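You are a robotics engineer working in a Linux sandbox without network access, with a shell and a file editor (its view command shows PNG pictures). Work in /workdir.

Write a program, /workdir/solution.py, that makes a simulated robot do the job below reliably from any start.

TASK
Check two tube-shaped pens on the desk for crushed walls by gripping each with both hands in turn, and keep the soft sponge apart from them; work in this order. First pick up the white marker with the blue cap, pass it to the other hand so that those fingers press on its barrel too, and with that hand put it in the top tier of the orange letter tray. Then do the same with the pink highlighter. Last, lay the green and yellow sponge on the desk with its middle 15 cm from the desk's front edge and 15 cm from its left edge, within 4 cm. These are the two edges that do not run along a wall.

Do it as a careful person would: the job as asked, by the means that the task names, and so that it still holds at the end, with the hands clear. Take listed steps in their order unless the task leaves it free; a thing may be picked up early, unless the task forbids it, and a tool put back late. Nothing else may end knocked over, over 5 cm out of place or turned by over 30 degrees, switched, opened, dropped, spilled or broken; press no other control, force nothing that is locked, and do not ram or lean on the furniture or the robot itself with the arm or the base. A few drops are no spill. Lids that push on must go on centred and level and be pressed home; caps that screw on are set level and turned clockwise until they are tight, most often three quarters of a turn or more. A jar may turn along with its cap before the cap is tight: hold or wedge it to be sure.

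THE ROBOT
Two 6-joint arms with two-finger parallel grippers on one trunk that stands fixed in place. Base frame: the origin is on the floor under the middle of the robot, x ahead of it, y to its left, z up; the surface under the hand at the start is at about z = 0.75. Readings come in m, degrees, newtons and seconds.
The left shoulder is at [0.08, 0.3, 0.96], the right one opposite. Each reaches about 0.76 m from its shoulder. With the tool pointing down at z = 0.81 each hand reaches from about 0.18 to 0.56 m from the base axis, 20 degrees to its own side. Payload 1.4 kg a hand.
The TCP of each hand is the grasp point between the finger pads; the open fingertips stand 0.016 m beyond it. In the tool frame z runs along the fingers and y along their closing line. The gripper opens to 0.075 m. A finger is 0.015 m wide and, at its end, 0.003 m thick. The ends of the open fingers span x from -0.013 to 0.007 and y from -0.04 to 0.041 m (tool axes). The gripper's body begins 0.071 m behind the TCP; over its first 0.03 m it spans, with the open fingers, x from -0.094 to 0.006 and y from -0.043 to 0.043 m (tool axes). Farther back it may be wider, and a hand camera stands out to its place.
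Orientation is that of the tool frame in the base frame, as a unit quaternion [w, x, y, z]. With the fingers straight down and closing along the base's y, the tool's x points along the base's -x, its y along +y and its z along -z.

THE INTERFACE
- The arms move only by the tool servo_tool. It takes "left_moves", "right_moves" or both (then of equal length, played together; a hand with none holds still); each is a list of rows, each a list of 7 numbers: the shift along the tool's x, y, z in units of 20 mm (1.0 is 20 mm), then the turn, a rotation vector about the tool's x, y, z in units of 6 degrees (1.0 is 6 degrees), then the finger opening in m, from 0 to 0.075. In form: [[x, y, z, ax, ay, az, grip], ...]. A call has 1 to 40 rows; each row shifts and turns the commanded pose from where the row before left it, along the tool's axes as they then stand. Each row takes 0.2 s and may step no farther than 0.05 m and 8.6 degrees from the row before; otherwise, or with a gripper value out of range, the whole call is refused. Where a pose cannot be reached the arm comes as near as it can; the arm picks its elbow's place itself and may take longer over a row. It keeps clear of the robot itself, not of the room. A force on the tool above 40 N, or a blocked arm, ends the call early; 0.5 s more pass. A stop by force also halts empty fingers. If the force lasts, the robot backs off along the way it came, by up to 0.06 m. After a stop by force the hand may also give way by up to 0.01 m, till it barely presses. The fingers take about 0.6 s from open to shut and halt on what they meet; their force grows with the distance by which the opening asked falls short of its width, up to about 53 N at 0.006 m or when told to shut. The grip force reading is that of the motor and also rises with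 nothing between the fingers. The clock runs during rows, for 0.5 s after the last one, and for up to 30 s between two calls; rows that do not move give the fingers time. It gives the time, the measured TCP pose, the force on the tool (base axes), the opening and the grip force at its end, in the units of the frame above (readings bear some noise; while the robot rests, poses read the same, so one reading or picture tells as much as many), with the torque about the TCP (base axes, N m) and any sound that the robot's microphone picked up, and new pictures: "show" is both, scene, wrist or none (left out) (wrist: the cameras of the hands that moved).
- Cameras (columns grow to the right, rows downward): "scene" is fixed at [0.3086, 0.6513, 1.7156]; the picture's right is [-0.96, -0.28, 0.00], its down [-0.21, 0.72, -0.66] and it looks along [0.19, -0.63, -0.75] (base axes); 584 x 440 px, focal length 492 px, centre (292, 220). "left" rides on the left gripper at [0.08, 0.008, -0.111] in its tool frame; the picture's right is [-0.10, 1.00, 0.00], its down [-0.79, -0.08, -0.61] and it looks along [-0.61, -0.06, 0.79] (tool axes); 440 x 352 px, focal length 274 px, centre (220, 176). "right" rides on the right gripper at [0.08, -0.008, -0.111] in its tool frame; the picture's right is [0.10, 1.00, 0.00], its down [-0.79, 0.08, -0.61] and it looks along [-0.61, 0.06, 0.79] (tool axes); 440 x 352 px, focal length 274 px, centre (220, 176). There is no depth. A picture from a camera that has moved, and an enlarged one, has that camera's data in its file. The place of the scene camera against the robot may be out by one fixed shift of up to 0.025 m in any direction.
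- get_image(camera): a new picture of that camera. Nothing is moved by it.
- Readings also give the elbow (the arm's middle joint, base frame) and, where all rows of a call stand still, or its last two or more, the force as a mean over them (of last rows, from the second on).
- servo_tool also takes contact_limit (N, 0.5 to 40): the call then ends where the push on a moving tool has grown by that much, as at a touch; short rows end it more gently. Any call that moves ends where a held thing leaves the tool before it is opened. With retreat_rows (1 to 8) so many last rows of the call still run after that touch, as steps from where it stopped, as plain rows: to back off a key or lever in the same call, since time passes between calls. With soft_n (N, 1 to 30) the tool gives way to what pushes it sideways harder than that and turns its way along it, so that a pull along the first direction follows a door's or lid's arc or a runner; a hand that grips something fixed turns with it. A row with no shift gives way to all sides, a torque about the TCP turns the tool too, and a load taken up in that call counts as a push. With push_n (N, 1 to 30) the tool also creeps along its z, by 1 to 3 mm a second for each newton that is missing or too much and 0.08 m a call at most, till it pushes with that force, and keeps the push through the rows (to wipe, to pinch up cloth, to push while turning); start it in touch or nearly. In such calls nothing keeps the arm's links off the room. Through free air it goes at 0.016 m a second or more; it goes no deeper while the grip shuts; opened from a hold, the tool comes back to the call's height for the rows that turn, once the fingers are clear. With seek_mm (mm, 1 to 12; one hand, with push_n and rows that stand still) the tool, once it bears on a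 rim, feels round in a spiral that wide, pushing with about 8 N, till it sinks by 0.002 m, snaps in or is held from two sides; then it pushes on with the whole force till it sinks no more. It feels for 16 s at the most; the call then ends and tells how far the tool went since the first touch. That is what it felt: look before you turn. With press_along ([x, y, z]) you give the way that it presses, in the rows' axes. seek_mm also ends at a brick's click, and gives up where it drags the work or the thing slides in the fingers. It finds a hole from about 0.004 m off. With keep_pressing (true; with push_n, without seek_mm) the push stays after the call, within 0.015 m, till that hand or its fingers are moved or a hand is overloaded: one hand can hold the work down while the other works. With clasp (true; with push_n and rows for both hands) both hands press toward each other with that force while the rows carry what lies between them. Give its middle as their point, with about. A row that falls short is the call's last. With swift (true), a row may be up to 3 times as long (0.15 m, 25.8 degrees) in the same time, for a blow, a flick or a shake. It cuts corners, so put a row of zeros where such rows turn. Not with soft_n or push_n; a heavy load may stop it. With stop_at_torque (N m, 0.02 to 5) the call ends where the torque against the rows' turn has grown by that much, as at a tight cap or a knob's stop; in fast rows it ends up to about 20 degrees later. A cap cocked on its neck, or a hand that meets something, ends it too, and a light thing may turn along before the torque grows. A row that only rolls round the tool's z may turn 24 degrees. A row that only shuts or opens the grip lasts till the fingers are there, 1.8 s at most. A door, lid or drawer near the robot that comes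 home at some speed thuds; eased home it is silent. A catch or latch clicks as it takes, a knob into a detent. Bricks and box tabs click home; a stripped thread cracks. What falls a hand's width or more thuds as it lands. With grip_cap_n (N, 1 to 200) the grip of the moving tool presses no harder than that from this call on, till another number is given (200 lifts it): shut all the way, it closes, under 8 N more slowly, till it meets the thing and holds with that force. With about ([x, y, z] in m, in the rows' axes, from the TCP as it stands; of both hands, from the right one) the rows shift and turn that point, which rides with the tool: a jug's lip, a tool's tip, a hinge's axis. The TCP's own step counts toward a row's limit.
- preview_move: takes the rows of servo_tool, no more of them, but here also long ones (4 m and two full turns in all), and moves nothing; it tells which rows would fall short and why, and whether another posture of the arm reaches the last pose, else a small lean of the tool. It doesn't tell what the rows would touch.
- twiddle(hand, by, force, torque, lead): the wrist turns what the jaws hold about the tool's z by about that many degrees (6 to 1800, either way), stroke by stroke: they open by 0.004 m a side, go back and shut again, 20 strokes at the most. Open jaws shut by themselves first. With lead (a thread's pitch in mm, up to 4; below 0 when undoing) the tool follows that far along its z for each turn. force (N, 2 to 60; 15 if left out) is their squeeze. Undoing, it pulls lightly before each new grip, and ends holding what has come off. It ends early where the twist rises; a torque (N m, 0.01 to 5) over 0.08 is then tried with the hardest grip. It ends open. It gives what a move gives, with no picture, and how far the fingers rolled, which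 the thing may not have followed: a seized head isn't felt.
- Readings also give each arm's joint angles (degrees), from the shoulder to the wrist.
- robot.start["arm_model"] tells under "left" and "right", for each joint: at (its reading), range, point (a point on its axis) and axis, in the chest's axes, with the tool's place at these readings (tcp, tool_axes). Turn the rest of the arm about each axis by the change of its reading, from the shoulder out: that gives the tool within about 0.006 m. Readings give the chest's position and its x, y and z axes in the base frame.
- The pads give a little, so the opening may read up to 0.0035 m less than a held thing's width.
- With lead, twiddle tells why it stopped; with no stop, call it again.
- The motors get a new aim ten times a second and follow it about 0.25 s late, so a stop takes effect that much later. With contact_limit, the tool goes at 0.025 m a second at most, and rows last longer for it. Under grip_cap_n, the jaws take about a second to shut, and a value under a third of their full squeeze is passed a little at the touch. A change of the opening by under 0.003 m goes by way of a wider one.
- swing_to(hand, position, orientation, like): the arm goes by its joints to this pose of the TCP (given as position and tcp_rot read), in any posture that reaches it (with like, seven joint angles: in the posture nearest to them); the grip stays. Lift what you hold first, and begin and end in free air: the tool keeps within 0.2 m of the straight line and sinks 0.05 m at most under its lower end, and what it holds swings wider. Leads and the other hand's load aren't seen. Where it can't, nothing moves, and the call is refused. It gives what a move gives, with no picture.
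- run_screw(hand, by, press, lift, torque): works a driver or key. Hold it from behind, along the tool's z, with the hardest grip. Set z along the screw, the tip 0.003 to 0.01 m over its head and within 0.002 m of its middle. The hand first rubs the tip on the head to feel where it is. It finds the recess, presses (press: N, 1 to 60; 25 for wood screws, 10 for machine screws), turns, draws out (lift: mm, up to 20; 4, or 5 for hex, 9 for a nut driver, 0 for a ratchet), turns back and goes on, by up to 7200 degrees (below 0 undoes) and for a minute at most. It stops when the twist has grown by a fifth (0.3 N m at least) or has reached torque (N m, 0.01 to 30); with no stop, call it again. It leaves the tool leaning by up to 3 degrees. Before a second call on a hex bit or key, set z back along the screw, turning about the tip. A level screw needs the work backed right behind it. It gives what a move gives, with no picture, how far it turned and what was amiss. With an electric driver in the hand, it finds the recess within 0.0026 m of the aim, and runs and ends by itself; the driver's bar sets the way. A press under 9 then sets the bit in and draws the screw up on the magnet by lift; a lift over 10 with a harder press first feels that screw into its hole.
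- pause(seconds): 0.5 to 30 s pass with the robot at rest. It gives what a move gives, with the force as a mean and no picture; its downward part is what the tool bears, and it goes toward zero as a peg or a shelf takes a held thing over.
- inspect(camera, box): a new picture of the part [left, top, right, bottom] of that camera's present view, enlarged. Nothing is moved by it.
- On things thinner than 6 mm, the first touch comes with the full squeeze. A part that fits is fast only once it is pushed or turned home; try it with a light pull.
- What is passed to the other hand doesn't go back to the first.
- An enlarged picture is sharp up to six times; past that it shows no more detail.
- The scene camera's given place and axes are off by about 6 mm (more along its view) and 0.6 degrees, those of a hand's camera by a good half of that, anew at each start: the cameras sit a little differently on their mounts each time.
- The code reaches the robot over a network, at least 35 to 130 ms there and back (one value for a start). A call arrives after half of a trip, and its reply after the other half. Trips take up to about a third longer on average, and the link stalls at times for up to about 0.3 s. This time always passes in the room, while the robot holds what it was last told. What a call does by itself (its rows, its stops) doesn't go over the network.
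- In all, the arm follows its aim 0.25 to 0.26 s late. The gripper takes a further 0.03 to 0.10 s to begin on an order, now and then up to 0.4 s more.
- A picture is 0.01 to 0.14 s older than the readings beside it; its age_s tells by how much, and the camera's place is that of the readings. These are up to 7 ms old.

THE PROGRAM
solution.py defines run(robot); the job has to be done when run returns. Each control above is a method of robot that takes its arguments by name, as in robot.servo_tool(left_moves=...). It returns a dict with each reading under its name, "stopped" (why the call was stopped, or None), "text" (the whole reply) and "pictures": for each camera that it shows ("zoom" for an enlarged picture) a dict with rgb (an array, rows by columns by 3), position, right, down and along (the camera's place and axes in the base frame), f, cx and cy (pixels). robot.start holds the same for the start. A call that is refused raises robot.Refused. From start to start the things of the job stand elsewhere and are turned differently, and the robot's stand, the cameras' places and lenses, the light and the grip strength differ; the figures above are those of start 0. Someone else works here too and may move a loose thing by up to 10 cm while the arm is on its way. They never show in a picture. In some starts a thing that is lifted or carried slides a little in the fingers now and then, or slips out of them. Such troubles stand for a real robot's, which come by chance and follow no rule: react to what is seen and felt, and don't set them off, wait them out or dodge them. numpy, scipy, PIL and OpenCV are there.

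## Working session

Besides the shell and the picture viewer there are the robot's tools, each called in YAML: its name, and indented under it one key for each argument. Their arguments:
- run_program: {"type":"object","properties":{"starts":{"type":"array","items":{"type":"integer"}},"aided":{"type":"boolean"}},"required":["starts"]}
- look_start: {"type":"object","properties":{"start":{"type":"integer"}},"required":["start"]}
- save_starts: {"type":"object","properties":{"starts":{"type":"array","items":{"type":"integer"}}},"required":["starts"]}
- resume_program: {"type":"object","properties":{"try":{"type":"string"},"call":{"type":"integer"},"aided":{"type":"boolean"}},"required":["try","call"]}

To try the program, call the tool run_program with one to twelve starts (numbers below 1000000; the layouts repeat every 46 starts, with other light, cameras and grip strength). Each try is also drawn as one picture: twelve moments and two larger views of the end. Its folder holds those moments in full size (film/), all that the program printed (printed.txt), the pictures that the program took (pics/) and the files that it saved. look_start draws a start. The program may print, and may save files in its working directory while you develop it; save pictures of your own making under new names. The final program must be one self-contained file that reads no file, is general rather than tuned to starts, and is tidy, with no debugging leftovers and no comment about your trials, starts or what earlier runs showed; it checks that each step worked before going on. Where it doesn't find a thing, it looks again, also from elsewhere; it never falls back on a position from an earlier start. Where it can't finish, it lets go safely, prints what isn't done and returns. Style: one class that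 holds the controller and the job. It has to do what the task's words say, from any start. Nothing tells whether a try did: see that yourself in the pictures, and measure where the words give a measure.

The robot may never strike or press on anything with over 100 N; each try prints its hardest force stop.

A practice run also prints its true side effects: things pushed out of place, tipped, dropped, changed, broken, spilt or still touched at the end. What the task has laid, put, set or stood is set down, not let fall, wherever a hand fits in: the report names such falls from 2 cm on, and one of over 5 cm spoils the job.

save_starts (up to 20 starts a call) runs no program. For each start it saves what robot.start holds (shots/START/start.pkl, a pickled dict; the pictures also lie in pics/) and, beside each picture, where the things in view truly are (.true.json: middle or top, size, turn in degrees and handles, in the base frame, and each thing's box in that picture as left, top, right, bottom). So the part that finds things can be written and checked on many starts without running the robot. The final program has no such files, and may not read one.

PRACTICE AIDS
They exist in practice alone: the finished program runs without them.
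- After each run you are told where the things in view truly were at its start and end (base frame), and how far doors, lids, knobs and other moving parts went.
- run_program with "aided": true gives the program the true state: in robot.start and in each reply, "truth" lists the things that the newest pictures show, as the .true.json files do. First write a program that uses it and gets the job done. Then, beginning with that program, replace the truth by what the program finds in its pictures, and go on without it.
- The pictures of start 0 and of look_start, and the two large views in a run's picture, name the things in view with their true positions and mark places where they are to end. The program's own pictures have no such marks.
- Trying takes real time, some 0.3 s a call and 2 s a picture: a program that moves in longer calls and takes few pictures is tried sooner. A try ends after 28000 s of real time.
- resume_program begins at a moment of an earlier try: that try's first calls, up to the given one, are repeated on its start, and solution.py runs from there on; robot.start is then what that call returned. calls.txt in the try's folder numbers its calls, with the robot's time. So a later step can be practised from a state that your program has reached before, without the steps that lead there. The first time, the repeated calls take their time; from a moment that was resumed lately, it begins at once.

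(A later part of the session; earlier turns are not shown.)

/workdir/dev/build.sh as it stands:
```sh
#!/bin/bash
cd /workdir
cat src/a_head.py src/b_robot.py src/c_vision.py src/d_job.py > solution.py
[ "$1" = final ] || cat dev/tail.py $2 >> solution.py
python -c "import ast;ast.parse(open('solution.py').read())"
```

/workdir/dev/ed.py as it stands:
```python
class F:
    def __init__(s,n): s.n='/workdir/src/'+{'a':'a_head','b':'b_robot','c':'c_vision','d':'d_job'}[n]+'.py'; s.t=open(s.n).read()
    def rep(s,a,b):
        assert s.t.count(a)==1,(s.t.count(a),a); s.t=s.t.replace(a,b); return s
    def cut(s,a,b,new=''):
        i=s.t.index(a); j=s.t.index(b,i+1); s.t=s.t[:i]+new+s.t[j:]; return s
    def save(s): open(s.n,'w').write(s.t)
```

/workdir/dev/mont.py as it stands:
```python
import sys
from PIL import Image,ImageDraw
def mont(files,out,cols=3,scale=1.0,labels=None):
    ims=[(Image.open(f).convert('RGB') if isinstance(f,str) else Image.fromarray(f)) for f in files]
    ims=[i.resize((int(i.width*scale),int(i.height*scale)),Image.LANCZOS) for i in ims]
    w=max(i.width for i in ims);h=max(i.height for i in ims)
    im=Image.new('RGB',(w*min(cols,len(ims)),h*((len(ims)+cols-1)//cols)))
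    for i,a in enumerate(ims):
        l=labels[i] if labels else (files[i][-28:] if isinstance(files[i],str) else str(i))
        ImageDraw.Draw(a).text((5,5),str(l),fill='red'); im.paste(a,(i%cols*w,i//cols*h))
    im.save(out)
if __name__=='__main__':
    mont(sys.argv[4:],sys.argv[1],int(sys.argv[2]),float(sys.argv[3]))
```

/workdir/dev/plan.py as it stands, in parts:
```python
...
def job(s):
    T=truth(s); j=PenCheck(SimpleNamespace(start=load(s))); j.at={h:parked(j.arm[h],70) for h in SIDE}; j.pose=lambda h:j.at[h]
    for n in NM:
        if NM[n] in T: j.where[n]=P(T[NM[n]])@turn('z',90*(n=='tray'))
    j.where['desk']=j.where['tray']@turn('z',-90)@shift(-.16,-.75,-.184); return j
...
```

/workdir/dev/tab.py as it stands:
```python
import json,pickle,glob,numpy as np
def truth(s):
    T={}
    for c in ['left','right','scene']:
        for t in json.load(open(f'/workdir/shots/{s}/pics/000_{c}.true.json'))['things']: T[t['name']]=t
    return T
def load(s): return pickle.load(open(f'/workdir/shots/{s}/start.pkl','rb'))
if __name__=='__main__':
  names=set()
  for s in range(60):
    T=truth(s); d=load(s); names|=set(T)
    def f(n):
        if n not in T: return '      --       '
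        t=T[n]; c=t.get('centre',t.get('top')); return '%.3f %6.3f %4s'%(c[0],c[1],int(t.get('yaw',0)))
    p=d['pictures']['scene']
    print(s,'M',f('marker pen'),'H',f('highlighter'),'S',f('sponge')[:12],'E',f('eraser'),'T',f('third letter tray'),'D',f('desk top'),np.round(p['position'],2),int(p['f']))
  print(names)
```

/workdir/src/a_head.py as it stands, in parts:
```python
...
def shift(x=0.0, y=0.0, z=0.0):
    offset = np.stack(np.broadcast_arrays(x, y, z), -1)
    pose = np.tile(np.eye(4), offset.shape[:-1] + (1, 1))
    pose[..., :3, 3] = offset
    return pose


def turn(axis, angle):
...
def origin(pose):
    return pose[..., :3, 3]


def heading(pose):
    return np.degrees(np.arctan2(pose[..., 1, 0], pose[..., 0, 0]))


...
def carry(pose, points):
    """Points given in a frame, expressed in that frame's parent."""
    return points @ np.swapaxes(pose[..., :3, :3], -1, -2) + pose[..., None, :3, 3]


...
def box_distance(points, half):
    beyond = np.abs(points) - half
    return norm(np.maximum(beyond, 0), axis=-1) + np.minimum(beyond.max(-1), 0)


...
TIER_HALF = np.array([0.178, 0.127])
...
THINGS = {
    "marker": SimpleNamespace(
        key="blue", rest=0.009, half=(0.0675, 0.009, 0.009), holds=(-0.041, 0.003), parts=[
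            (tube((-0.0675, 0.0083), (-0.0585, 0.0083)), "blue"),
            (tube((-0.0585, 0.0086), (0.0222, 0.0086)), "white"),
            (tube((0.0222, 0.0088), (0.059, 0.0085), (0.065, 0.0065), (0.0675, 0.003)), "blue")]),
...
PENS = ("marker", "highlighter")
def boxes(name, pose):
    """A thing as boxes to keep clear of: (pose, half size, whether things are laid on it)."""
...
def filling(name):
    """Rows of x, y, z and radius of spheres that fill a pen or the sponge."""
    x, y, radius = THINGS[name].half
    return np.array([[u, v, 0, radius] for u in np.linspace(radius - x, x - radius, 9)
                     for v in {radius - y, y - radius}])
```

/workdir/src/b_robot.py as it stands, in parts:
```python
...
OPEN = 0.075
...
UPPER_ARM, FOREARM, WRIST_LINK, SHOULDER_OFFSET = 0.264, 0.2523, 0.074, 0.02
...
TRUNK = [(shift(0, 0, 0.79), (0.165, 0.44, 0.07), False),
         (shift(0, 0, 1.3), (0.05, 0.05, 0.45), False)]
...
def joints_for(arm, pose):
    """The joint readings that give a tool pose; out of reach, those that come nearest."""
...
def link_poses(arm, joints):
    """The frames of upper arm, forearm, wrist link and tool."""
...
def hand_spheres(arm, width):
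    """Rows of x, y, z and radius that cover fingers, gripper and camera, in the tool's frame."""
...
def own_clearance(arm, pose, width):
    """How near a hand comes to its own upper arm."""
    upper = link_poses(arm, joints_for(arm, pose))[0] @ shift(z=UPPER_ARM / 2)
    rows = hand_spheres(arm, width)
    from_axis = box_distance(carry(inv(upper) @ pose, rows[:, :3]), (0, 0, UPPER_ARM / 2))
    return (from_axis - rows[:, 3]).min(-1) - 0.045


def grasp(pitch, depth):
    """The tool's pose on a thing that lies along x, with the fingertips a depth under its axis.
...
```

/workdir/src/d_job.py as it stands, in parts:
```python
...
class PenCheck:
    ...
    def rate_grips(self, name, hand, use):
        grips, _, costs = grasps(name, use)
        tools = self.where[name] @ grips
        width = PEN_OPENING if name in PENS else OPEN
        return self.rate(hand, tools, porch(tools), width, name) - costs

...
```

```bash
cd /workdir; python - <<'E'
import sys; sys.path.insert(0,'dev')
from ed import F
f=F('b')
f.cut('def own_clearance','def grasp(','''def own_clearance(arm, pose):
    """How near a hand, taken as wide open, comes to the trunk or to its own upper arm."""
    upper = link_poses(arm, joints_for(arm, pose))[0] @ shift(z=UPPER_ARM / 2)
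    bodies = [(upper, (0, 0, UPPER_ARM / 2), 0.045)] + [(*box[:2], 0.002) for box in TRUNK]
    rows = hand_spheres(arm, OPEN)
    return np.min([box_distance(carry(inv(body) @ pose, rows[:, :3]), half) - rows[:, 3] - pad
                   for body, half, pad in bodies], 0).min(-1)


''').save()
F('d').rep('own_clearance(self.arm[hand], poses, width)','own_clearance(self.arm[hand], poses)').save()
E
dev/build.sh dev; cd dev; cat plan.py | head -30; cat > t34.py <<'E'
from plan import *
DESK=json.load(open('desks.json'))
rng=np.random.default_rng(0); import collections
cnt=collections.Counter(); bad=[]
for s in range(46):
    j=job(s); k=DESK[str(s)]; j.where['desk']=shift(*k[:3])@turn('z',k[3]-.4)@shift(-1.207/2,-.981/2); line=str(s)
    for name in (*PENS,'sponge'):
        p0=j.where[name]
        for t in range(7):
            a=rng.uniform(0,6.28); r=rng.uniform(.05,.1)*(t>0)
            p=shift(r*np.cos(a),r*np.sin(a))@p0
            pts=carry(p,filling(name)[:,:3])
            if carry(inv(j.where['desk']),pts)[:,:2].min()<.02: continue
            if min(box_distance(carry(inv(b),pts),h).min() for n,q in j.where.items() if n not in(name,'desk') for b,h,_ in boxes(n,q))<.025: continue
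            j.where[name]=p
            ch=[('right','give'),('right','move'),('left','move')][name=='sponge':]
            res=next((c for c in ch if j.rate_grips(name,*c).max()>-np.inf),None); cnt[name,t>0,res]+=1
            if res is None or res[0]=='left': bad.append((s,name,t,origin(p).round(3),int(heading(p)),res))
        j.where[name]=p0
for k in sorted(cnt,key=str): print(k,cnt[k])
for b in bad: print(*b)
E
timeout 550 python t34.py
```

```text
"""offline feasibility over layouts with moved things"""
import sys,json,time; sys.path.insert(0,'/workdir/dev')
from tab import truth,load
exec(open('/workdir/solution.py').read().split('# ======== development')[0])
NM={'marker':'marker pen','highlighter':'highlighter','sponge':'sponge','tray':'third letter tray'}
def P(t):
    if 'corners' in t:
        c=np.array(t['corners'])[:,:2]; k=max([c[1]-c[0],c[2]-c[1]],key=norm); y=np.degrees(np.arctan2(k[1],k[0]))
    else: y=t['yaw']
    return shift(*t.get('centre',t.get('top')))@turn('z',y)
def job(s):
    T=truth(s); j=PenCheck(SimpleNamespace(start=load(s))); j.at={h:parked(j.arm[h],70) for h in SIDE}; j.pose=lambda h:j.at[h]
    for n in NM:
        if NM[n] in T: j.where[n]=P(T[NM[n]])@turn('z',90*(n=='tray'))
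    j.where['desk']=j.where['tray']@turn('z',-90)@shift(-.16,-.75,-.184); return j
if __name__=='__main__':
    import collections; rng=np.random.default_rng(0); C=collections.Counter()
    for s in range(46):
        j=job(s)
        for n in(*PENS,'sponge'):
            if n not in j.where: continue
            p0=j.where[n]; ch=[('right','give'),('right','move'),('left','move')][n=='sponge':]
            for k in range(7):
                a=rng.uniform(0,6.3); p=p0 if k==0 else shift(*rng.uniform(.05,.1)*np.array([np.cos(a),np.sin(a)]))@p0@turn('z',rng.uniform(-15,15))
                f=filling(n)
                if k and (j.inland(p)<.03 or min((box_distance(carry(inv(b[0])@p,f[:,:3]),b[1])-f[:,3]).min() for m,q in j.where.items() if m not in(n,'desk') for b in boxes(m,q))<.01): continue
                j.where[n]=p; r=next((c for c in ch if j.rate_grips(n,*c).max()>-np.inf),None); C[n[0],k>0,r]+=1
                if r is None or (k==0 and r!=ch[0]): print(s,n,k,r,origin(p).round(2),int(heading(p)))
            del j.where[n]
    for k in sorted(C,key=str): print(k,C[k])
('highlighter', False, ('right', 'give')) 36
('highlighter', False, ('right', 'move')) 6
('highlighter', True, ('right', 'give')) 133
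('highlighter', True, ('right', 'move')) 17
('highlighter', True, None) 1
('marker', False, ('right', 'give')) 41
('marker', False, ('right', 'move')) 3
('marker', True, ('left', 'move')) 2
('marker', True, ('right', 'give')) 138
('marker', True, ('right', 'move')) 31
('marker', True, None) 2
('sponge', False, ('right', 'move')) 37
('sponge', True, ('left', 'move')) 2
('sponge', True, ('right', 'move')) 91
24 marker 3 [0.554 0.242 0.759] 86 ('left', 'move')
24 sponge 3 [0.415 0.272 0.766] -84 ('left', 'move')
24 sponge 6 [0.409 0.277 0.766] -84 ('left', 'move')
27 highlighter 6 [ 0.197 -0.263  0.758] 83 None
34 marker 1 [0.667 0.032 0.759] 168 ('left', 'move')
34 marker 3 [0.768 0.01  0.759] 168 None
34 marker 4 [ 0.741 -0.026  0.759] 168 None
```

```bash
cd /workdir; dev/build.sh final; awk 'length>100' solution.py; tail -5 solution.py; grep -c "" solution.py; grep -nE "open\(|pickle|truth" solution.py
```

```text
            self.travel(hand, goal)


def run(robot):
    PenCheck(robot).run()
1316
```

run_program:
  starts: [1000,1001,1002,1003,1004,1005,1006,1007,1008,1009,1010,1011]

```text
start 1000: the program ran to its end; ended at 620 s after 222 calls; force stops 0; side effects: none; picture: runs/034_start1000/film.png
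truly, at the start (base frame, m): marker pen middle [0.689, -0.015, 0.759], turned 168.0 degrees; third letter tray top [0.623, 0.491, 0.934], turned -1.0 degrees; highlighter middle [0.581, -0.091, 0.758], turned -78.0 degrees; sponge middle [0.525, 0.035, 0.766]; desk top top [1.049, 0.266, 0.75], turned 0.0 degrees; lower front tray link middle [0.621, 0.301, 0.825], turned to 0.0 degrees (shut 0.0, open 39.0); upper front tray link middle [0.622, 0.375, 0.914], turned to 0.0 degrees (shut 0.0, open 39.0); three-tier letter tray middle [0.621, 0.342, 0.784], turned -1.0 degrees; second tray tier middle [0.622, 0.439, 0.856], turned to 0.0 degrees (shut 0.0, open 39.0); lower rear tray link middle [0.622, 0.472, 0.825], turned to 0.0 degrees (shut 0.0, open 39.0); third tray tier middle [0.623, 0.513, 0.945], turned to 0.0 degrees (shut 0.0, open 39.0); upper rear tray link middle [0.623, 0.546, 0.914], turned to 0.0 degrees (shut 0.0, open 39.0); eraser middle [0.77, -0.206, 0.756], turned 0.0 degrees
truly, at the end (base frame, m): marker pen middle [0.659, 0.423, 0.942], turned 64.0 degrees; third letter tray top [0.623, 0.491, 0.934], turned -1.0 degrees; highlighter middle [0.594, 0.417, 0.943], turned 70.0 degrees; sponge middle [0.606, -0.076, 0.766]; desk top top [1.049, 0.266, 0.75], turned 0.0 degrees
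truly, parts that move: lower front tray link turns from 0 (shut) to 39 (open) degrees: 0 at the start, 0 to 0 on the way, 0 at the end; upper front tray link turns from 0 (shut) to 39 (open) degrees: 0 at the start, 0 to 0 on the way, 0 at the end; second tray tier turns from 0 (shut) to 39 (open) degrees: 0 at the start, 0 to 0 on the way, 0 at the end; lower rear tray link turns from 0 (shut) to 39 (open) degrees: 0 at the start, 0 to 0 on the way, 0 at the end; third tray tier turns from 0 (shut) to 39 (open) degrees: 0 at the start, 0 to 0 on the way, 0 at the end; upper rear tray link turns from 0 (shut) to 39 (open) degrees: 0 at the start, 0 to 0 on the way, 0 at the end; voucher file cover turns from 101 (shut) to 0 (open) degrees: -0 at the start, -0 to -0 on the way, -0 at the end; bill file cover turns from 101 (shut) to 0 (open) degrees: -0 at the start, -0 to -0 on the way, -0 at the end
All done.

start 1001: the program ran to its end; ended at 483 s after 185 calls; force stops 0; side effects: none; picture: runs/034_start1001/film.png
truly, at the start (base frame, m): marker pen middle [0.473, -0.139, 0.759], turned -164.0 degrees; third letter tray top [0.791, 0.193, 0.934], turned -46.0 degrees; highlighter middle [0.311, -0.216, 0.758], turned -86.0 degrees; sponge middle [0.448, -0.033, 0.766]; desk top top [0.929, -0.271, 0.75], turned -45.0 degrees; eraser middle [0.402, -0.404, 0.756], turned -45.0 degrees; lower front tray link middle [0.655, 0.06, 0.825], turned to 0.0 degrees (shut 0.0, open 39.0); upper front tray link middle [0.709, 0.112, 0.914], turned to 0.0 degrees (shut 0.0, open 39.0); three-tier letter tray middle [0.685, 0.089, 0.784], turned -46.0 degrees; second tray tier middle [0.754, 0.157, 0.856], turned to 0.0 degrees (shut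 0.0, open 39.0); lower rear tray link middle [0.777, 0.18, 0.825], turned to 0.0 degrees (shut 0.0, open 39.0); third tray tier middle [0.807, 0.209, 0.945], turned to 0.0 degrees (shut 0.0, open 39.0); upper rear tray link middle [0.831, 0.232, 0.914], turned to 0.0 degrees (shut 0.0, open 39.0)
truly, at the end (base frame, m): marker pen middle [0.761, 0.111, 0.944], turned 12.0 degrees; third letter tray top [0.791, 0.193, 0.934], turned -46.0 degrees; highlighter middle [0.717, 0.161, 0.943], turned 23.0 degrees; sponge middle [0.368, -0.194, 0.766]; desk top top [0.929, -0.271, 0.75], turned -45.0 degrees; eraser middle [0.402, -0.404, 0.756], turned -45.0 degrees
truly, parts that move: lower front tray link turns from 0 (shut) to 39 (open) degrees: 0 at the start, 0 to 0 on the way, 0 at the end; upper front tray link turns from 0 (shut) to 39 (open) degrees: 0 at the start, 0 to 0 on the way, 0 at the end; second tray tier turns from 0 (shut) to 39 (open) degrees: 0 at the start, 0 to 0 on the way, 0 at the end; lower rear tray link turns from 0 (shut) to 39 (open) degrees: 0 at the start, 0 to 0 on the way, 0 at the end; third tray tier turns from 0 (shut) to 39 (open) degrees: 0 at the start, 0 to 0 on the way, 0 at the end; upper rear tray link turns from 0 (shut) to 39 (open) degrees: 0 at the start, 0 to 0 on the way, 0 at the end; voucher file cover turns from 101 (shut) to 0 (open) degrees: -0 at the start, -0 to -0 on the way, -0 at the end; bill file cover turns from 101 (shut) to 0 (open) degrees: -0 at the start, -0 to -0 on the way, -0 at the end
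All done.

start 1002: the program ran to its end; ended at 467 s after 179 calls; force stops 0; side effects: none; picture: runs/034_start1002/film.png
truly, at the start (base frame, m): marker pen middle [0.416, -0.167, 0.759], turned -114.0 degrees; third letter tray top [0.814, 0.217, 0.934], turned -46.0 degrees; highlighter middle [0.458, -0.294, 0.758], turned 170.0 degrees; sponge middle [0.506, -0.043, 0.766]; eraser middle [0.426, -0.38, 0.756], turned -45.0 degrees; lower front tray link middle [0.679, 0.083, 0.825], turned to 0.0 degrees (shut 0.0, open 39.0); upper front tray link middle [0.732, 0.136, 0.914], turned to 0.0 degrees (shut 0.0, open 39.0); three-tier letter tray middle [0.708, 0.112, 0.784], turned -46.0 degrees; second tray tier middle [0.777, 0.18, 0.856], turned to 0.0 degrees (shut 0.0, open 39.0); lower rear tray link middle [0.801, 0.203, 0.825], turned to 0.0 degrees (shut 0.0, open 39.0); third tray tier middle [0.83, 0.232, 0.945], turned to 0.0 degrees (shut 0.0, open 39.0)
truly, at the end (base frame, m): marker pen middle [0.766, 0.163, 0.944], turned 15.0 degrees; third letter tray top [0.814, 0.217, 0.934], turned -46.0 degrees; highlighter middle [0.764, 0.208, 0.943], turned 26.0 degrees; sponge middle [0.377, -0.189, 0.766]; eraser middle [0.426, -0.38, 0.756], turned -45.0 degrees
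truly, parts that move: lower front tray link turns from 0 (shut) to 39 (open) degrees: 0 at the start, 0 to 0 on the way, 0 at the end; upper front tray link turns from 0 (shut) to 39 (open) degrees: 0 at the start, 0 to 0 on the way, 0 at the end; second tray tier turns from 0 (shut) to 39 (open) degrees: 0 at the start, 0 to 0 on the way, 0 at the end; lower rear tray link turns from 0 (shut) to 39 (open) degrees: 0 at the start, 0 to 0 on the way, 0 at the end; third tray tier turns from 0 (shut) to 39 (open) degrees: 0 at the start, 0 to 0 on the way, 0 at the end; voucher file cover turns from 101 (shut) to 0 (open) degrees: -0 at the start, -0 to -0 on the way, -0 at the end; upper rear tray link turns from 0 (shut) to 39 (open) degrees: 0 at the start, 0 to 0 on the way, 0 at the end; bill file cover turns from 101 (shut) to 0 (open) degrees: -0 at the start, -0 to -0 on the way, -0 at the end
All done.

start 1003: the program ran to its end; ended at 569 s after 209 calls; force stops 0; side effects: none; picture: runs/034_start1003/film.png
truly, at the start (base frame, m): marker pen middle [0.511, -0.259, 0.759], turned 104.0 degrees; third letter tray top [0.751, 0.122, 0.934], turned -46.0 degrees; highlighter middle [0.286, -0.235, 0.758], turned 150.0 degrees; sponge middle [0.426, -0.115, 0.766]; desk top top [0.858, -0.412, 0.75], turned -45.0 degrees; eraser middle [0.362, -0.475, 0.756], turned -45.0 degrees; lower front tray link middle [0.615, -0.011, 0.825], turned to 0.0 degrees (shut 0.0, open 39.0); upper front tray link middle [0.668, 0.041, 0.914], turned to 0.0 degrees (shut 0.0, open 39.0); second tray tier middle [0.713, 0.085, 0.856], turned to 0.0 degrees (shut 0.0, open 39.0); three-tier letter tray middle [0.644, 0.017, 0.784], turned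 -46.0 degrees; lower rear tray link middle [0.737, 0.108, 0.825], turned to 0.0 degrees (shut 0.0, open 39.0); third tray tier middle [0.767, 0.137, 0.945], turned to 0.0 degrees (shut 0.0, open 39.0); voucher file cover middle [0.783, -0.388, 0.752], turned to -0.0 degrees (shut 101.0, open 0.0); upper rear tray link middle [0.79, 0.161, 0.914], turned to 0.0 degrees (shut 0.0, open 39.0)
truly, at the end (base frame, m): marker pen middle [0.725, 0.041, 0.942], turned 19.0 degrees; third letter tray top [0.751, 0.122, 0.934], turned -46.0 degrees; highlighter middle [0.713, 0.083, 0.942], turned 25.0 degrees; sponge middle [0.293, -0.335, 0.766]; desk top top [0.858, -0.412, 0.75], turned -45.0 degrees
truly, parts that move: lower front tray link turns from 0 (shut) to 39 (open) degrees: 0 at the start, 0 to 0 on the way, 0 at the end; upper front tray link turns from 0 (shut) to 39 (open) degrees: 0 at the start, 0 to 0 on the way, 0 at the end; second tray tier turns from 0 (shut) to 39 (open) degrees: 0 at the start, 0 to 0 on the way, 0 at the end; lower rear tray link turns from 0 (shut) to 39 (open) degrees: 0 at the start, 0 to 0 on the way, 0 at the end; third tray tier turns from 0 (shut) to 39 (open) degrees: 0 at the start, 0 to 0 on the way, 0 at the end; voucher file cover turns from 101 (shut) to 0 (open) degrees: -0 at the start, -0 to -0 on the way, -0 at the end; upper rear tray link turns from 0 (shut) to 39 (open) degrees: 0 at the start, 0 to 0 on the way, 0 at the end; bill file cover turns from 101 (shut) to 0 (open) degrees: -0 at the start, -0 to -0 on the way, -0 at the end
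All done.

start 1004: the program ran to its end; ended at 541 s after 205 calls; force stops 0; side effects: none; picture: runs/034_start1004/film.png
truly, at the start (base frame, m): marker pen middle [0.349, -0.127, 0.759], turned -53.0 degrees; third letter tray top [0.815, 0.217, 0.934], turned -46.0 degrees; highlighter middle [0.351, -0.231, 0.758], turned -52.0 degrees; sponge middle [0.429, 0.023, 0.766]; eraser middle [0.426, -0.38, 0.756], turned -45.0 degrees; lower front tray link middle [0.679, 0.084, 0.825], turned to 0.0 degrees (shut 0.0, open 39.0); upper front tray link middle [0.733, 0.136, 0.914], turned to 0.0 degrees (shut 0.0, open 39.0); three-tier letter tray middle [0.709, 0.113, 0.784], turned -46.0 degrees; second tray tier middle [0.778, 0.181, 0.856], turned to 0.0 degrees (shut 0.0, open 39.0); lower rear tray link middle [0.801, 0.204, 0.825], turned to 0.0 degrees (shut 0.0, open 39.0); third tray tier middle [0.831, 0.233, 0.945], turned to 0.0 degrees (shut 0.0, open 39.0)
truly, at the end (base frame, m): marker pen middle [0.771, 0.163, 0.942], turned 22.0 degrees; third letter tray top [0.815, 0.217, 0.934], turned -46.0 degrees; highlighter middle [0.726, 0.191, 0.943], turned 25.0 degrees; sponge middle [0.369, -0.196, 0.766]; eraser middle [0.426, -0.38, 0.756], turned -45.0 degrees
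truly, parts that move: lower front tray link turns from 0 (shut) to 39 (open) degrees: 0 at the start, 0 to 0 on the way, 0 at the end; upper front tray link turns from 0 (shut) to 39 (open) degrees: 0 at the start, 0 to 0 on the way, 0 at the end; second tray tier turns from 0 (shut) to 39 (open) degrees: 0 at the start, 0 to 0 on the way, 0 at the end; lower rear tray link turns from 0 (shut) to 39 (open) degrees: 0 at the start, 0 to 0 on the way, 0 at the end; third tray tier turns from 0 (shut) to 39 (open) degrees: 0 at the start, 0 to 0 on the way, 0 at the end; voucher file cover turns from 101 (shut) to 0 (open) degrees: -0 at the start, -0 to -0 on the way, -0 at the end; upper rear tray link turns from 0 (shut) to 39 (open) degrees: 0 at the start, 0 to 0 on the way, 0 at the end; bill file cover turns from 101 (shut) to 0 (open) degrees: -0 at the start, -0 to -0 on the way, -0 at the end
Trouble in passing the marker into the top tier: no way to grip the marker
All done.

start 1005: the program ran to its end; ended at 482 s after 180 calls; force stops 0; side effects: none; picture: runs/034_start1005/film.png
truly, at the start (base frame, m): marker pen middle [0.348, -0.226, 0.759], turned -135.0 degrees; third letter tray top [0.786, 0.188, 0.934], turned -46.0 degrees; highlighter middle [0.465, -0.274, 0.758], turned -91.0 degrees; sponge middle [0.436, -0.1, 0.766]; desk top top [0.894, -0.306, 0.75], turned -45.0 degrees; eraser middle [0.397, -0.409, 0.756], turned -45.0 degrees; lower front tray link middle [0.65, 0.055, 0.825], turned to 0.0 degrees (shut 0.0, open 39.0); upper front tray link middle [0.704, 0.107, 0.914], turned to 0.0 degrees (shut 0.0, open 39.0); three-tier letter tray middle [0.68, 0.084, 0.784], turned -46.0 degrees; second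 tray tier middle [0.749, 0.152, 0.856], turned to 0.0 degrees (shut 0.0, open 39.0); lower rear tray link middle [0.772, 0.175, 0.825], turned to 0.0 degrees (shut 0.0, open 39.0); third tray tier middle [0.802, 0.204, 0.945], turned to 0.0 degrees (shut 0.0, open 39.0); upper rear tray link middle [0.826, 0.227, 0.914], turned to 0.0 degrees (shut 0.0, open 39.0); voucher file cover middle [0.818, -0.282, 0.752], turned to -0.0 degrees (shut 101.0, open 0.0)
truly, at the end (base frame, m): marker pen middle [0.746, 0.091, 0.944], turned 1.0 degrees; third letter tray top [0.786, 0.188, 0.934], turned -46.0 degrees; highlighter middle [0.71, 0.166, 0.942], turned 22.0 degrees; sponge middle [0.331, -0.228, 0.766]; desk top top [0.894, -0.306, 0.75], turned -45.0 degrees; eraser middle [0.397, -0.409, 0.756], turned -45.0 degrees
truly, parts that move: lower front tray link turns from 0 (shut) to 39 (open) degrees: 0 at the start, 0 to 0 on the way, 0 at the end; upper front tray link turns from 0 (shut) to 39 (open) degrees: 0 at the start, 0 to 0 on the way, 0 at the end; second tray tier turns from 0 (shut) to 39 (open) degrees: 0 at the start, 0 to 0 on the way, 0 at the end; lower rear tray link turns from 0 (shut) to 39 (open) degrees: 0 at the start, 0 to 0 on the way, 0 at the end; third tray tier turns from 0 (shut) to 39 (open) degrees: 0 at the start, 0 to 0 on the way, 0 at the end; upper rear tray link turns from 0 (shut) to 39 (open) degrees: 0 at the start, 0 to 0 on the way, 0 at the end; voucher file cover turns from 101 (shut) to 0 (open) degrees: -0 at the start, -0 to -0 on the way, -0 at the end; bill file cover turns from 101 (shut) to 0 (open) degrees: -0 at the start, -0 to -0 on the way, -0 at the end
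All done.

start 1006: the program ran to its end; ended at 471 s after 180 calls; force stops 0; side effects: none; picture: runs/034_start1006/film.png
truly, at the start (base frame, m): marker pen middle [0.544, -0.141, 0.759], turned -167.0 degrees; third letter tray top [0.813, 0.215, 0.934], turned -46.0 degrees; highlighter middle [0.36, -0.094, 0.758], turned 130.0 degrees; sponge middle [0.435, 0.015, 0.766]; desk top top [0.929, -0.271, 0.75], turned -45.0 degrees; eraser middle [0.424, -0.382, 0.756], turned -45.0 degrees; lower front tray link middle [0.677, 0.082, 0.825], turned to 0.0 degrees (shut 0.0, open 39.0); upper front tray link middle [0.73, 0.134, 0.914], turned to 0.0 degrees (shut 0.0, open 39.0); three-tier letter tray middle [0.707, 0.111, 0.784], turned -46.0 degrees; second tray tier middle [0.776, 0.179, 0.856], turned to 0.0 degrees (shut 0.0, open 39.0); lower rear tray link middle [0.799, 0.202, 0.825], turned to 0.0 degrees (shut 0.0, open 39.0); third tray tier middle [0.829, 0.231, 0.945], turned to 0.0 degrees (shut 0.0, open 39.0)
truly, at the end (base frame, m): marker pen middle [0.775, 0.123, 0.942], turned 15.0 degrees; third letter tray top [0.813, 0.215, 0.934], turned -46.0 degrees; highlighter middle [0.734, 0.178, 0.943], turned 27.0 degrees; sponge middle [0.362, -0.197, 0.766]
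truly, parts that move: lower front tray link turns from 0 (shut) to 39 (open) degrees: 0 at the start, 0 to 0 on the way, 0 at the end; upper front tray link turns from 0 (shut) to 39 (open) degrees: 0 at the start, 0 to 0 on the way, 0 at the end; second tray tier turns from 0 (shut) to 39 (open) degrees: 0 at the start, 0 to 0 on the way, 0 at the end; lower rear tray link turns from 0 (shut) to 39 (open) degrees: 0 at the start, 0 to 0 on the way, 0 at the end; third tray tier turns from 0 (shut) to 39 (open) degrees: 0 at the start, 0 to 0 on the way, 0 at the end; voucher file cover turns from 101 (shut) to 0 (open) degrees: -0 at the start, -0 to -0 on the way, -0 at the end; upper rear tray link turns from 0 (shut) to 39 (open) degrees: 0 at the start, 0 to 0 on the way, 0 at the end; bill file cover turns from 101 (shut) to 0 (open) degrees: -0 at the start, -0 to -0 on the way, -0 at the end
All done.

start 1007: the program ran to its end; ended at 471 s after 173 calls; force stops 0; side effects: none; picture: runs/034_start1007/film.png
truly, at the start (base frame, m): marker pen middle [0.47, -0.182, 0.759], turned 97.0 degrees; third letter tray top [0.744, 0.2, 0.934], turned -46.0 degrees; highlighter middle [0.256, -0.246, 0.758], turned 49.0 degrees; sponge middle [0.397, -0.033, 0.766]; eraser middle [0.355, -0.397, 0.756], turned -45.0 degrees; lower front tray link middle [0.608, 0.066, 0.825], turned to 0.0 degrees (shut 0.0, open 39.0); upper front tray link middle [0.661, 0.119, 0.914], turned to 0.0 degrees (shut 0.0, open 39.0); three-tier letter tray middle [0.637, 0.095, 0.784], turned -46.0 degrees; second tray tier middle [0.706, 0.163, 0.856], turned to 0.0 degrees (shut 0.0, open 39.0); lower rear tray link middle [0.73, 0.186, 0.825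], turned to 0.0 degrees (shut 0.0, open 39.0); third tray tier middle [0.76, 0.215, 0.945], turned to 0.0 degrees (shut 0.0, open 39.0); upper rear tray link middle [0.783, 0.238, 0.914], turned to 0.0 degrees (shut 0.0, open 39.0); voucher file cover middle [0.783, -0.318, 0.752], turned to -0.0 degrees (shut 101.0, open 0.0)
truly, at the end (base frame, m): marker pen middle [0.716, 0.124, 0.943], turned 17.0 degrees; third letter tray top [0.744, 0.2, 0.934], turned -46.0 degrees; highlighter middle [0.696, 0.203, 0.943], turned 47.0 degrees; sponge middle [0.291, -0.263, 0.766]; desk top top [0.858, -0.342, 0.75], turned -45.0 degrees; eraser middle [0.355, -0.397, 0.756], turned -45.0 degrees
truly, parts that move: lower front tray link turns from 0 (shut) to 39 (open) degrees: 0 at the start, 0 to 0 on the way, 0 at the end; upper front tray link turns from 0 (shut) to 39 (open) degrees: 0 at the start, 0 to 0 on the way, 0 at the end; second tray tier turns from 0 (shut) to 39 (open) degrees: 0 at the start, 0 to 0 on the way, 0 at the end; lower rear tray link turns from 0 (shut) to 39 (open) degrees: 0 at the start, 0 to 0 on the way, 0 at the end; third tray tier turns from 0 (shut) to 39 (open) degrees: 0 at the start, 0 to 0 on the way, 0 at the end; upper rear tray link turns from 0 (shut) to 39 (open) degrees: 0 at the start, 0 to 0 on the way, 0 at the end; voucher file cover turns from 101 (shut) to 0 (open) degrees: -0 at the start, -0 to -0 on the way, -0 at the end; bill file cover turns from 101 (shut) to 0 (open) degrees: -0 at the start, -0 to -0 on the way, -0 at the end
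All done.

start 1008: the program ran to its end; ended at 496 s after 179 calls; force stops 0; side effects: none; picture: runs/034_start1008/film.png
truly, at the start (base frame, m): marker pen middle [0.544, -0.211, 0.759], turned 95.0 degrees; third letter tray top [0.798, 0.2, 0.934], turned -46.0 degrees; highlighter middle [0.361, -0.1, 0.758], turned -45.0 degrees; sponge middle [0.491, -0.068, 0.766]; desk top top [0.929, -0.271, 0.75], turned -45.0 degrees; eraser middle [0.409, -0.397, 0.756], turned -45.0 degrees; lower front tray link middle [0.662, 0.067, 0.825], turned to 0.0 degrees (shut 0.0, open 39.0); upper front tray link middle [0.716, 0.119, 0.914], turned to 0.0 degrees (shut 0.0, open 39.0); three-tier letter tray middle [0.692, 0.096, 0.784], turned -46.0 degrees; second tray tier middle [0.761, 0.164, 0.856], turned to 0.0 degrees (shut 0.0, open 39.0); lower rear tray link middle [0.784, 0.187, 0.825], turned to 0.0 degrees (shut 0.0, open 39.0); third tray tier middle [0.814, 0.216, 0.945], turned to 0.0 degrees (shut 0.0, open 39.0); upper rear tray link middle [0.838, 0.239, 0.914], turned to 0.0 degrees (shut 0.0, open 39.0)
truly, at the end (base frame, m): marker pen middle [0.763, 0.109, 0.942], turned 8.0 degrees; third letter tray top [0.798, 0.201, 0.934], turned -46.0 degrees; highlighter middle [0.718, 0.165, 0.942], turned 23.0 degrees; sponge middle [0.363, -0.196, 0.766]; desk top top [0.929, -0.271, 0.75], turned -45.0 degrees; eraser middle [0.409, -0.397, 0.756], turned -45.0 degrees
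truly, parts that move: lower front tray link turns from 0 (shut) to 39 (open) degrees: 0 at the start, 0 to 0 on the way, 0 at the end; upper front tray link turns from 0 (shut) to 39 (open) degrees: 0 at the start, 0 to 0 on the way, 0 at the end; second tray tier turns from 0 (shut) to 39 (open) degrees: 0 at the start, 0 to 0 on the way, 0 at the end; lower rear tray link turns from 0 (shut) to 39 (open) degrees: 0 at the start, 0 to 0 on the way, 0 at the end; third tray tier turns from 0 (shut) to 39 (open) degrees: 0 at the start, 0 to 0 on the way, 0 at the end; upper rear tray link turns from 0 (shut) to 39 (open) degrees: 0 at the start, 0 to 0 on the way, 0 at the end; voucher file cover turns from 101 (shut) to 0 (open) degrees: -0 at the start, -0 to -0 on the way, -0 at the end; bill file cover turns from 101 (shut) to 0 (open) degrees: -0 at the start, -0 to -0 on the way, -0 at the end
All done.

start 1009: the program ran to its end; ended at 476 s after 174 calls; force stops 0; side effects: none; picture: runs/034_start1009/film.png
truly, at the start (base frame, m): marker pen middle [0.451, -0.262, 0.759], turned -126.0 degrees; third letter tray top [0.746, 0.197, 0.934], turned -46.0 degrees; highlighter middle [0.387, -0.18, 0.758], turned 155.0 degrees; sponge middle [0.426, -0.084, 0.766]; desk top top [0.858, -0.342, 0.75], turned -45.0 degrees; eraser middle [0.358, -0.4, 0.756], turned -45.0 degrees; lower front tray link middle [0.611, 0.064, 0.825], turned to 0.0 degrees (shut 0.0, open 39.0); upper front tray link middle [0.664, 0.116, 0.914], turned to 0.0 degrees (shut 0.0, open 39.0); second tray tier middle [0.709, 0.16, 0.856], turned to 0.0 degrees (shut 0.0, open 39.0); three-tier letter tray middle [0.64, 0.092, 0.784], turned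 -46.0 degrees; lower rear tray link middle [0.733, 0.183, 0.825], turned to 0.0 degrees (shut 0.0, open 39.0); third tray tier middle [0.762, 0.212, 0.945], turned to 0.0 degrees (shut 0.0, open 39.0); upper rear tray link middle [0.786, 0.236, 0.914], turned to 0.0 degrees (shut 0.0, open 39.0); voucher file cover middle [0.783, -0.318, 0.752], turned to -0.0 degrees (shut 101.0, open 0.0)
truly, at the end (base frame, m): marker pen middle [0.719, 0.134, 0.944], turned 17.0 degrees; third letter tray top [0.747, 0.197, 0.934], turned -45.0 degrees; highlighter middle [0.7, 0.194, 0.942], turned 43.0 degrees; sponge middle [0.297, -0.259, 0.766]; desk top top [0.858, -0.342, 0.75], turned -45.0 degrees; eraser middle [0.358, -0.4, 0.756], turned -45.0 degrees
truly, parts that move: lower front tray link turns from 0 (shut) to 39 (open) degrees: 0 at the start, 0 to 0 on the way, 0 at the end; upper front tray link turns from 0 (shut) to 39 (open) degrees: 0 at the start, 0 to 0 on the way, 0 at the end; second tray tier turns from 0 (shut) to 39 (open) degrees: 0 at the start, 0 to 0 on the way, 0 at the end; lower rear tray link turns from 0 (shut) to 39 (open) degrees: 0 at the start, 0 to 0 on the way, 0 at the end; third tray tier turns from 0 (shut) to 39 (open) degrees: 0 at the start, 0 to 0 on the way, 0 at the end; upper rear tray link turns from 0 (shut) to 39 (open) degrees: 0 at the start, 0 to 0 on the way, 0 at the end; voucher file cover turns from 101 (shut) to 0 (open) degrees: -0 at the start, -0 to -0 on the way, -0 at the end; bill file cover turns from 101 (shut) to 0 (open) degrees: -0 at the start, -0 to -0 on the way, -0 at the end
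All done.

start 1010: the program ran to its end; ended at 463 s after 180 calls; force stops 0; side effects: none; picture: runs/034_start1010/film.png
truly, at the start (base frame, m): marker pen middle [0.542, -0.255, 0.759], turned 126.0 degrees; third letter tray top [0.79, 0.153, 0.934], turned -46.0 degrees; highlighter middle [0.273, -0.273, 0.758], turned -25.0 degrees; sponge middle [0.441, -0.091, 0.766]; desk top top [0.894, -0.377, 0.75], turned -45.0 degrees; eraser middle [0.402, -0.444, 0.756], turned -45.0 degrees; lower front tray link middle [0.655, 0.02, 0.825], turned to 0.0 degrees (shut 0.0, open 39.0); upper front tray link middle [0.708, 0.072, 0.914], turned to 0.0 degrees (shut 0.0, open 39.0); second tray tier middle [0.753, 0.116, 0.856], turned to 0.0 degrees (shut 0.0, open 39.0); three-tier letter tray middle [0.684, 0.048, 0.784], turned -46.0 degrees; lower rear tray link middle [0.777, 0.14, 0.825], turned to 0.0 degrees (shut 0.0, open 39.0); third tray tier middle [0.806, 0.169, 0.945], turned to 0.0 degrees (shut 0.0, open 39.0); upper rear tray link middle [0.83, 0.192, 0.914], turned to 0.0 degrees (shut 0.0, open 39.0); voucher file cover middle [0.818, -0.353, 0.752], turned to -0.0 degrees (shut 101.0, open 0.0)
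truly, at the end (base frame, m): marker pen middle [0.752, 0.06, 0.944], turned 3.0 degrees; third letter tray top [0.79, 0.153, 0.934], turned -46.0 degrees; highlighter middle [0.72, 0.122, 0.942], turned 25.0 degrees; sponge middle [0.334, -0.299, 0.766]; desk top top [0.894, -0.377, 0.75], turned -45.0 degrees; eraser middle [0.402, -0.444, 0.756], turned -45.0 degrees
truly, parts that move: lower front tray link turns from 0 (shut) to 39 (open) degrees: 0 at the start, 0 to 0 on the way, 0 at the end; upper front tray link turns from 0 (shut) to 39 (open) degrees: 0 at the start, 0 to 0 on the way, 0 at the end; second tray tier turns from 0 (shut) to 39 (open) degrees: 0 at the start, 0 to 0 on the way, 0 at the end; lower rear tray link turns from 0 (shut) to 39 (open) degrees: 0 at the start, 0 to 0 on the way, 0 at the end; third tray tier turns from 0 (shut) to 39 (open) degrees: 0 at the start, 0 to 0 on the way, 0 at the end; upper rear tray link turns from 0 (shut) to 39 (open) degrees: 0 at the start, 0 to 0 on the way, 0 at the end; voucher file cover turns from 101 (shut) to 0 (open) degrees: -0 at the start, -0 to -0 on the way, -0 at the end; bill file cover turns from 101 (shut) to 0 (open) degrees: -0 at the start, -0 to -0 on the way, -0 at the end
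All done.

start 1011: the program ran to its end; ended at 487 s after 174 calls; force stops 0; side effects: none; picture: runs/034_start1011/film.png
truly, at the start (base frame, m): marker pen middle [0.41, -0.035, 0.759], turned -39.0 degrees; third letter tray top [0.778, 0.236, 0.934], turned -46.0 degrees; highlighter middle [0.276, -0.099, 0.758], turned 54.0 degrees; sponge middle [0.446, 0.035, 0.766]; desk top top [0.894, -0.306, 0.75], turned -45.0 degrees; eraser middle [0.39, -0.361, 0.756], turned -45.0 degrees; lower front tray link middle [0.643, 0.102, 0.825], turned to 0.0 degrees (shut 0.0, open 39.0); upper front tray link middle [0.696, 0.155, 0.914], turned to 0.0 degrees (shut 0.0, open 39.0); three-tier letter tray middle [0.672, 0.131, 0.784], turned -46.0 degrees; second tray tier middle [0.741, 0.199, 0.856], turned to 0.0 degrees (shut 0.0, open 39.0); lower rear tray link middle [0.765, 0.222, 0.825], turned to 0.0 degrees (shut 0.0, open 39.0); third tray tier middle [0.794, 0.251, 0.945], turned to 0.0 degrees (shut 0.0, open 39.0); upper rear tray link middle [0.818, 0.275, 0.914], turned to 0.0 degrees (shut 0.0, open 39.0); voucher file cover middle [0.818, -0.282, 0.752], turned to -0.0 degrees (shut 101.0, open 0.0)
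truly, at the end (base frame, m): marker pen middle [0.741, 0.165, 0.944], turned 21.0 degrees; third letter tray top [0.778, 0.236, 0.934], turned -46.0 degrees; highlighter middle [0.707, 0.238, 0.943], turned 46.0 degrees; sponge middle [0.332, -0.227, 0.766]; desk top top [0.894, -0.306, 0.75], turned -45.0 degrees; eraser middle [0.39, -0.361, 0.756], turned -45.0 degrees
truly, parts that move: lower front tray link turns from 0 (shut) to 39 (open) degrees: 0 at the start, 0 to 0 on the way, 0 at the end; upper front tray link turns from 0 (shut) to 39 (open) degrees: 0 at the start, 0 to 0 on the way, 0 at the end; second tray tier turns from 0 (shut) to 39 (open) degrees: 0 at the start, 0 to 0 on the way, 0 at the end; lower rear tray link turns from 0 (shut) to 39 (open) degrees: 0 at the start, 0 to 0 on the way, 0 at the end; third tray tier turns from 0 (shut) to 39 (open) degrees: 0 at the start, 0 to 0 on the way, 0 at the end; upper rear tray link turns from 0 (shut) to 39 (open) degrees: 0 at the start, 0 to 0 on the way, 0 at the end; voucher file cover turns from 101 (shut) to 0 (open) degrees: -0 at the start, -0 to -0 on the way, -0 at the end; bill file cover turns from 101 (shut) to 0 (open) degrees: -0 at the start, -0 to -0 on the way, -0 at the end
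All done.
```

```bash
cd /workdir; cp solution.py dev/solution_final_034.py; cat > dev/measure.py <<'E'
"""stdin rows: start mx my mz myaw hx hy hz hyaw sx sy"""
import sys,json; sys.path.insert(0,'/workdir/dev')
from tab import truth
exec(open('/workdir/src/a_head.py').read())
D=json.load(open('/workdir/dev/desks.json'))
for l in sys.stdin:
    s,*v=l.split(); s=int(s); v=list(map(float,v)); t=truth(s%46)['third letter tray']; Y=shift(*t['top'])@turn('z',t['yaw']+90); k=D[str(s%46)]
    C=shift(*k[:3])@turn('z',k[3]-.4)@shift(-1.207/2,-.981/2); line=str(s)
    for n,p in zip(PENS,(v[:4],v[4:8])):
        e=carry(inv(Y)@shift(*p[:3])@turn('z',p[3]),np.array([[-1,0,0],[1,0,0]])*THINGS[n].half[0])
        line+=' | %s ends %d mm inside, %d mm over floor'%(n[:4],1e3*(TIER_HALF-abs(e[:,:2])).min(),round(1e3*e[0,2]))
    q=origin(inv(C)@shift(v[8],v[9],.766)); print(line,'| sponge left %.1f front %.1f cm, off %.1f'%(q[0]*100,q[1]*100,100*norm(q[:2]-.15)))
E
python dev/measure.py <<'E'
1000 .659 .423 .942 64 .594 .417 .943 70 .606 -.076
1001 .761 .111 .944 12 .717 .161 .943 23 .368 -.194
1002 .766 .163 .944 15 .764 .208 .943 26 .377 -.189
1003 .725 .041 .942 19 .713 .083 .942 25 .293 -.335
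1004 .771 .163 .942 22 .726 .191 .943 25 .369 -.196
1005 .746 .091 .944 1 .71 .166 .942 22 .331 -.228
1006 .775 .123 .942 15 .734 .178 .943 27 .362 -.197
1007 .716 .124 .943 17 .696 .203 .943 47 .291 -.263
1008 .763 .109 .942 8 .718 .165 .942 23 .363 -.196
1009 .719 .134 .944 17 .7 .194 .942 43 .297 -.259
1010 .752 .06 .944 3 .72 .122 .942 25 .334 -.299
1011 .741 .165 .944 21 .707 .238 .943 46 .332 -.227
E
cd runs/034_start1004; ls pics | grep png | sed -n 20,36p | tr '\n' ' '; python ../../dev/mont.py ../../v/m.png 4 0.7 $(ls pics/*right.png | sed -n 8,11p)
```

```text
1000 | mark ends 49 mm inside, 8 mm over floor | high ends 45 mm inside, 9 mm over floor | sponge left 16.3 front 14.5 cm, off 1.4
1001 | mark ends 42 mm inside, 10 mm over floor | high ends 45 mm inside, 9 mm over floor | sponge left 15.5 front 14.5 cm, off 0.7
1002 | mark ends 46 mm inside, 10 mm over floor | high ends 77 mm inside, 9 mm over floor | sponge left 15.8 front 15.5 cm, off 0.9
1003 | mark ends 41 mm inside, 8 mm over floor | high ends 65 mm inside, 8 mm over floor | sponge left 15.2 front 14.2 cm, off 0.8
1004 | mark ends 46 mm inside, 8 mm over floor | high ends 38 mm inside, 9 mm over floor | sponge left 15.7 front 14.4 cm, off 0.9
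1005 | mark ends 32 mm inside, 10 mm over floor | high ends 51 mm inside, 8 mm over floor | sponge left 15.3 front 14.4 cm, off 0.6
1006 | mark ends 27 mm inside, 8 mm over floor | high ends 37 mm inside, 9 mm over floor | sponge left 15.3 front 13.9 cm, off 1.2
1007 | mark ends 44 mm inside, 9 mm over floor | high ends 84 mm inside, 9 mm over floor | sponge left 14.9 front 14.2 cm, off 0.8
1008 | mark ends 35 mm inside, 8 mm over floor | high ends 39 mm inside, 8 mm over floor | sponge left 15.3 front 14.0 cm, off 1.0
1009 | mark ends 54 mm inside, 10 mm over floor | high ends 81 mm inside, 8 mm over floor | sponge left 15.0 front 14.9 cm, off 0.1
1010 | mark ends 35 mm inside, 10 mm over floor | high ends 48 mm inside, 8 mm over floor | sponge left 15.5 front 14.7 cm, off 0.6
1011 | mark ends 39 mm inside, 10 mm over floor | high ends 67 mm inside, 9 mm over floor | sponge left 15.3 front 14.6 cm, off 0.5
073_scene.png 074_zoom.png 075_scene.png 076_scene.png 077_scene.png 078_zoom.png 080_right.png 083_right.png 086_scene.png 087_zoom.png 091_right.png 093_right.png 110_scene.png 111_zoom.png 113_right.png 115_right.png 118_right.png 
```

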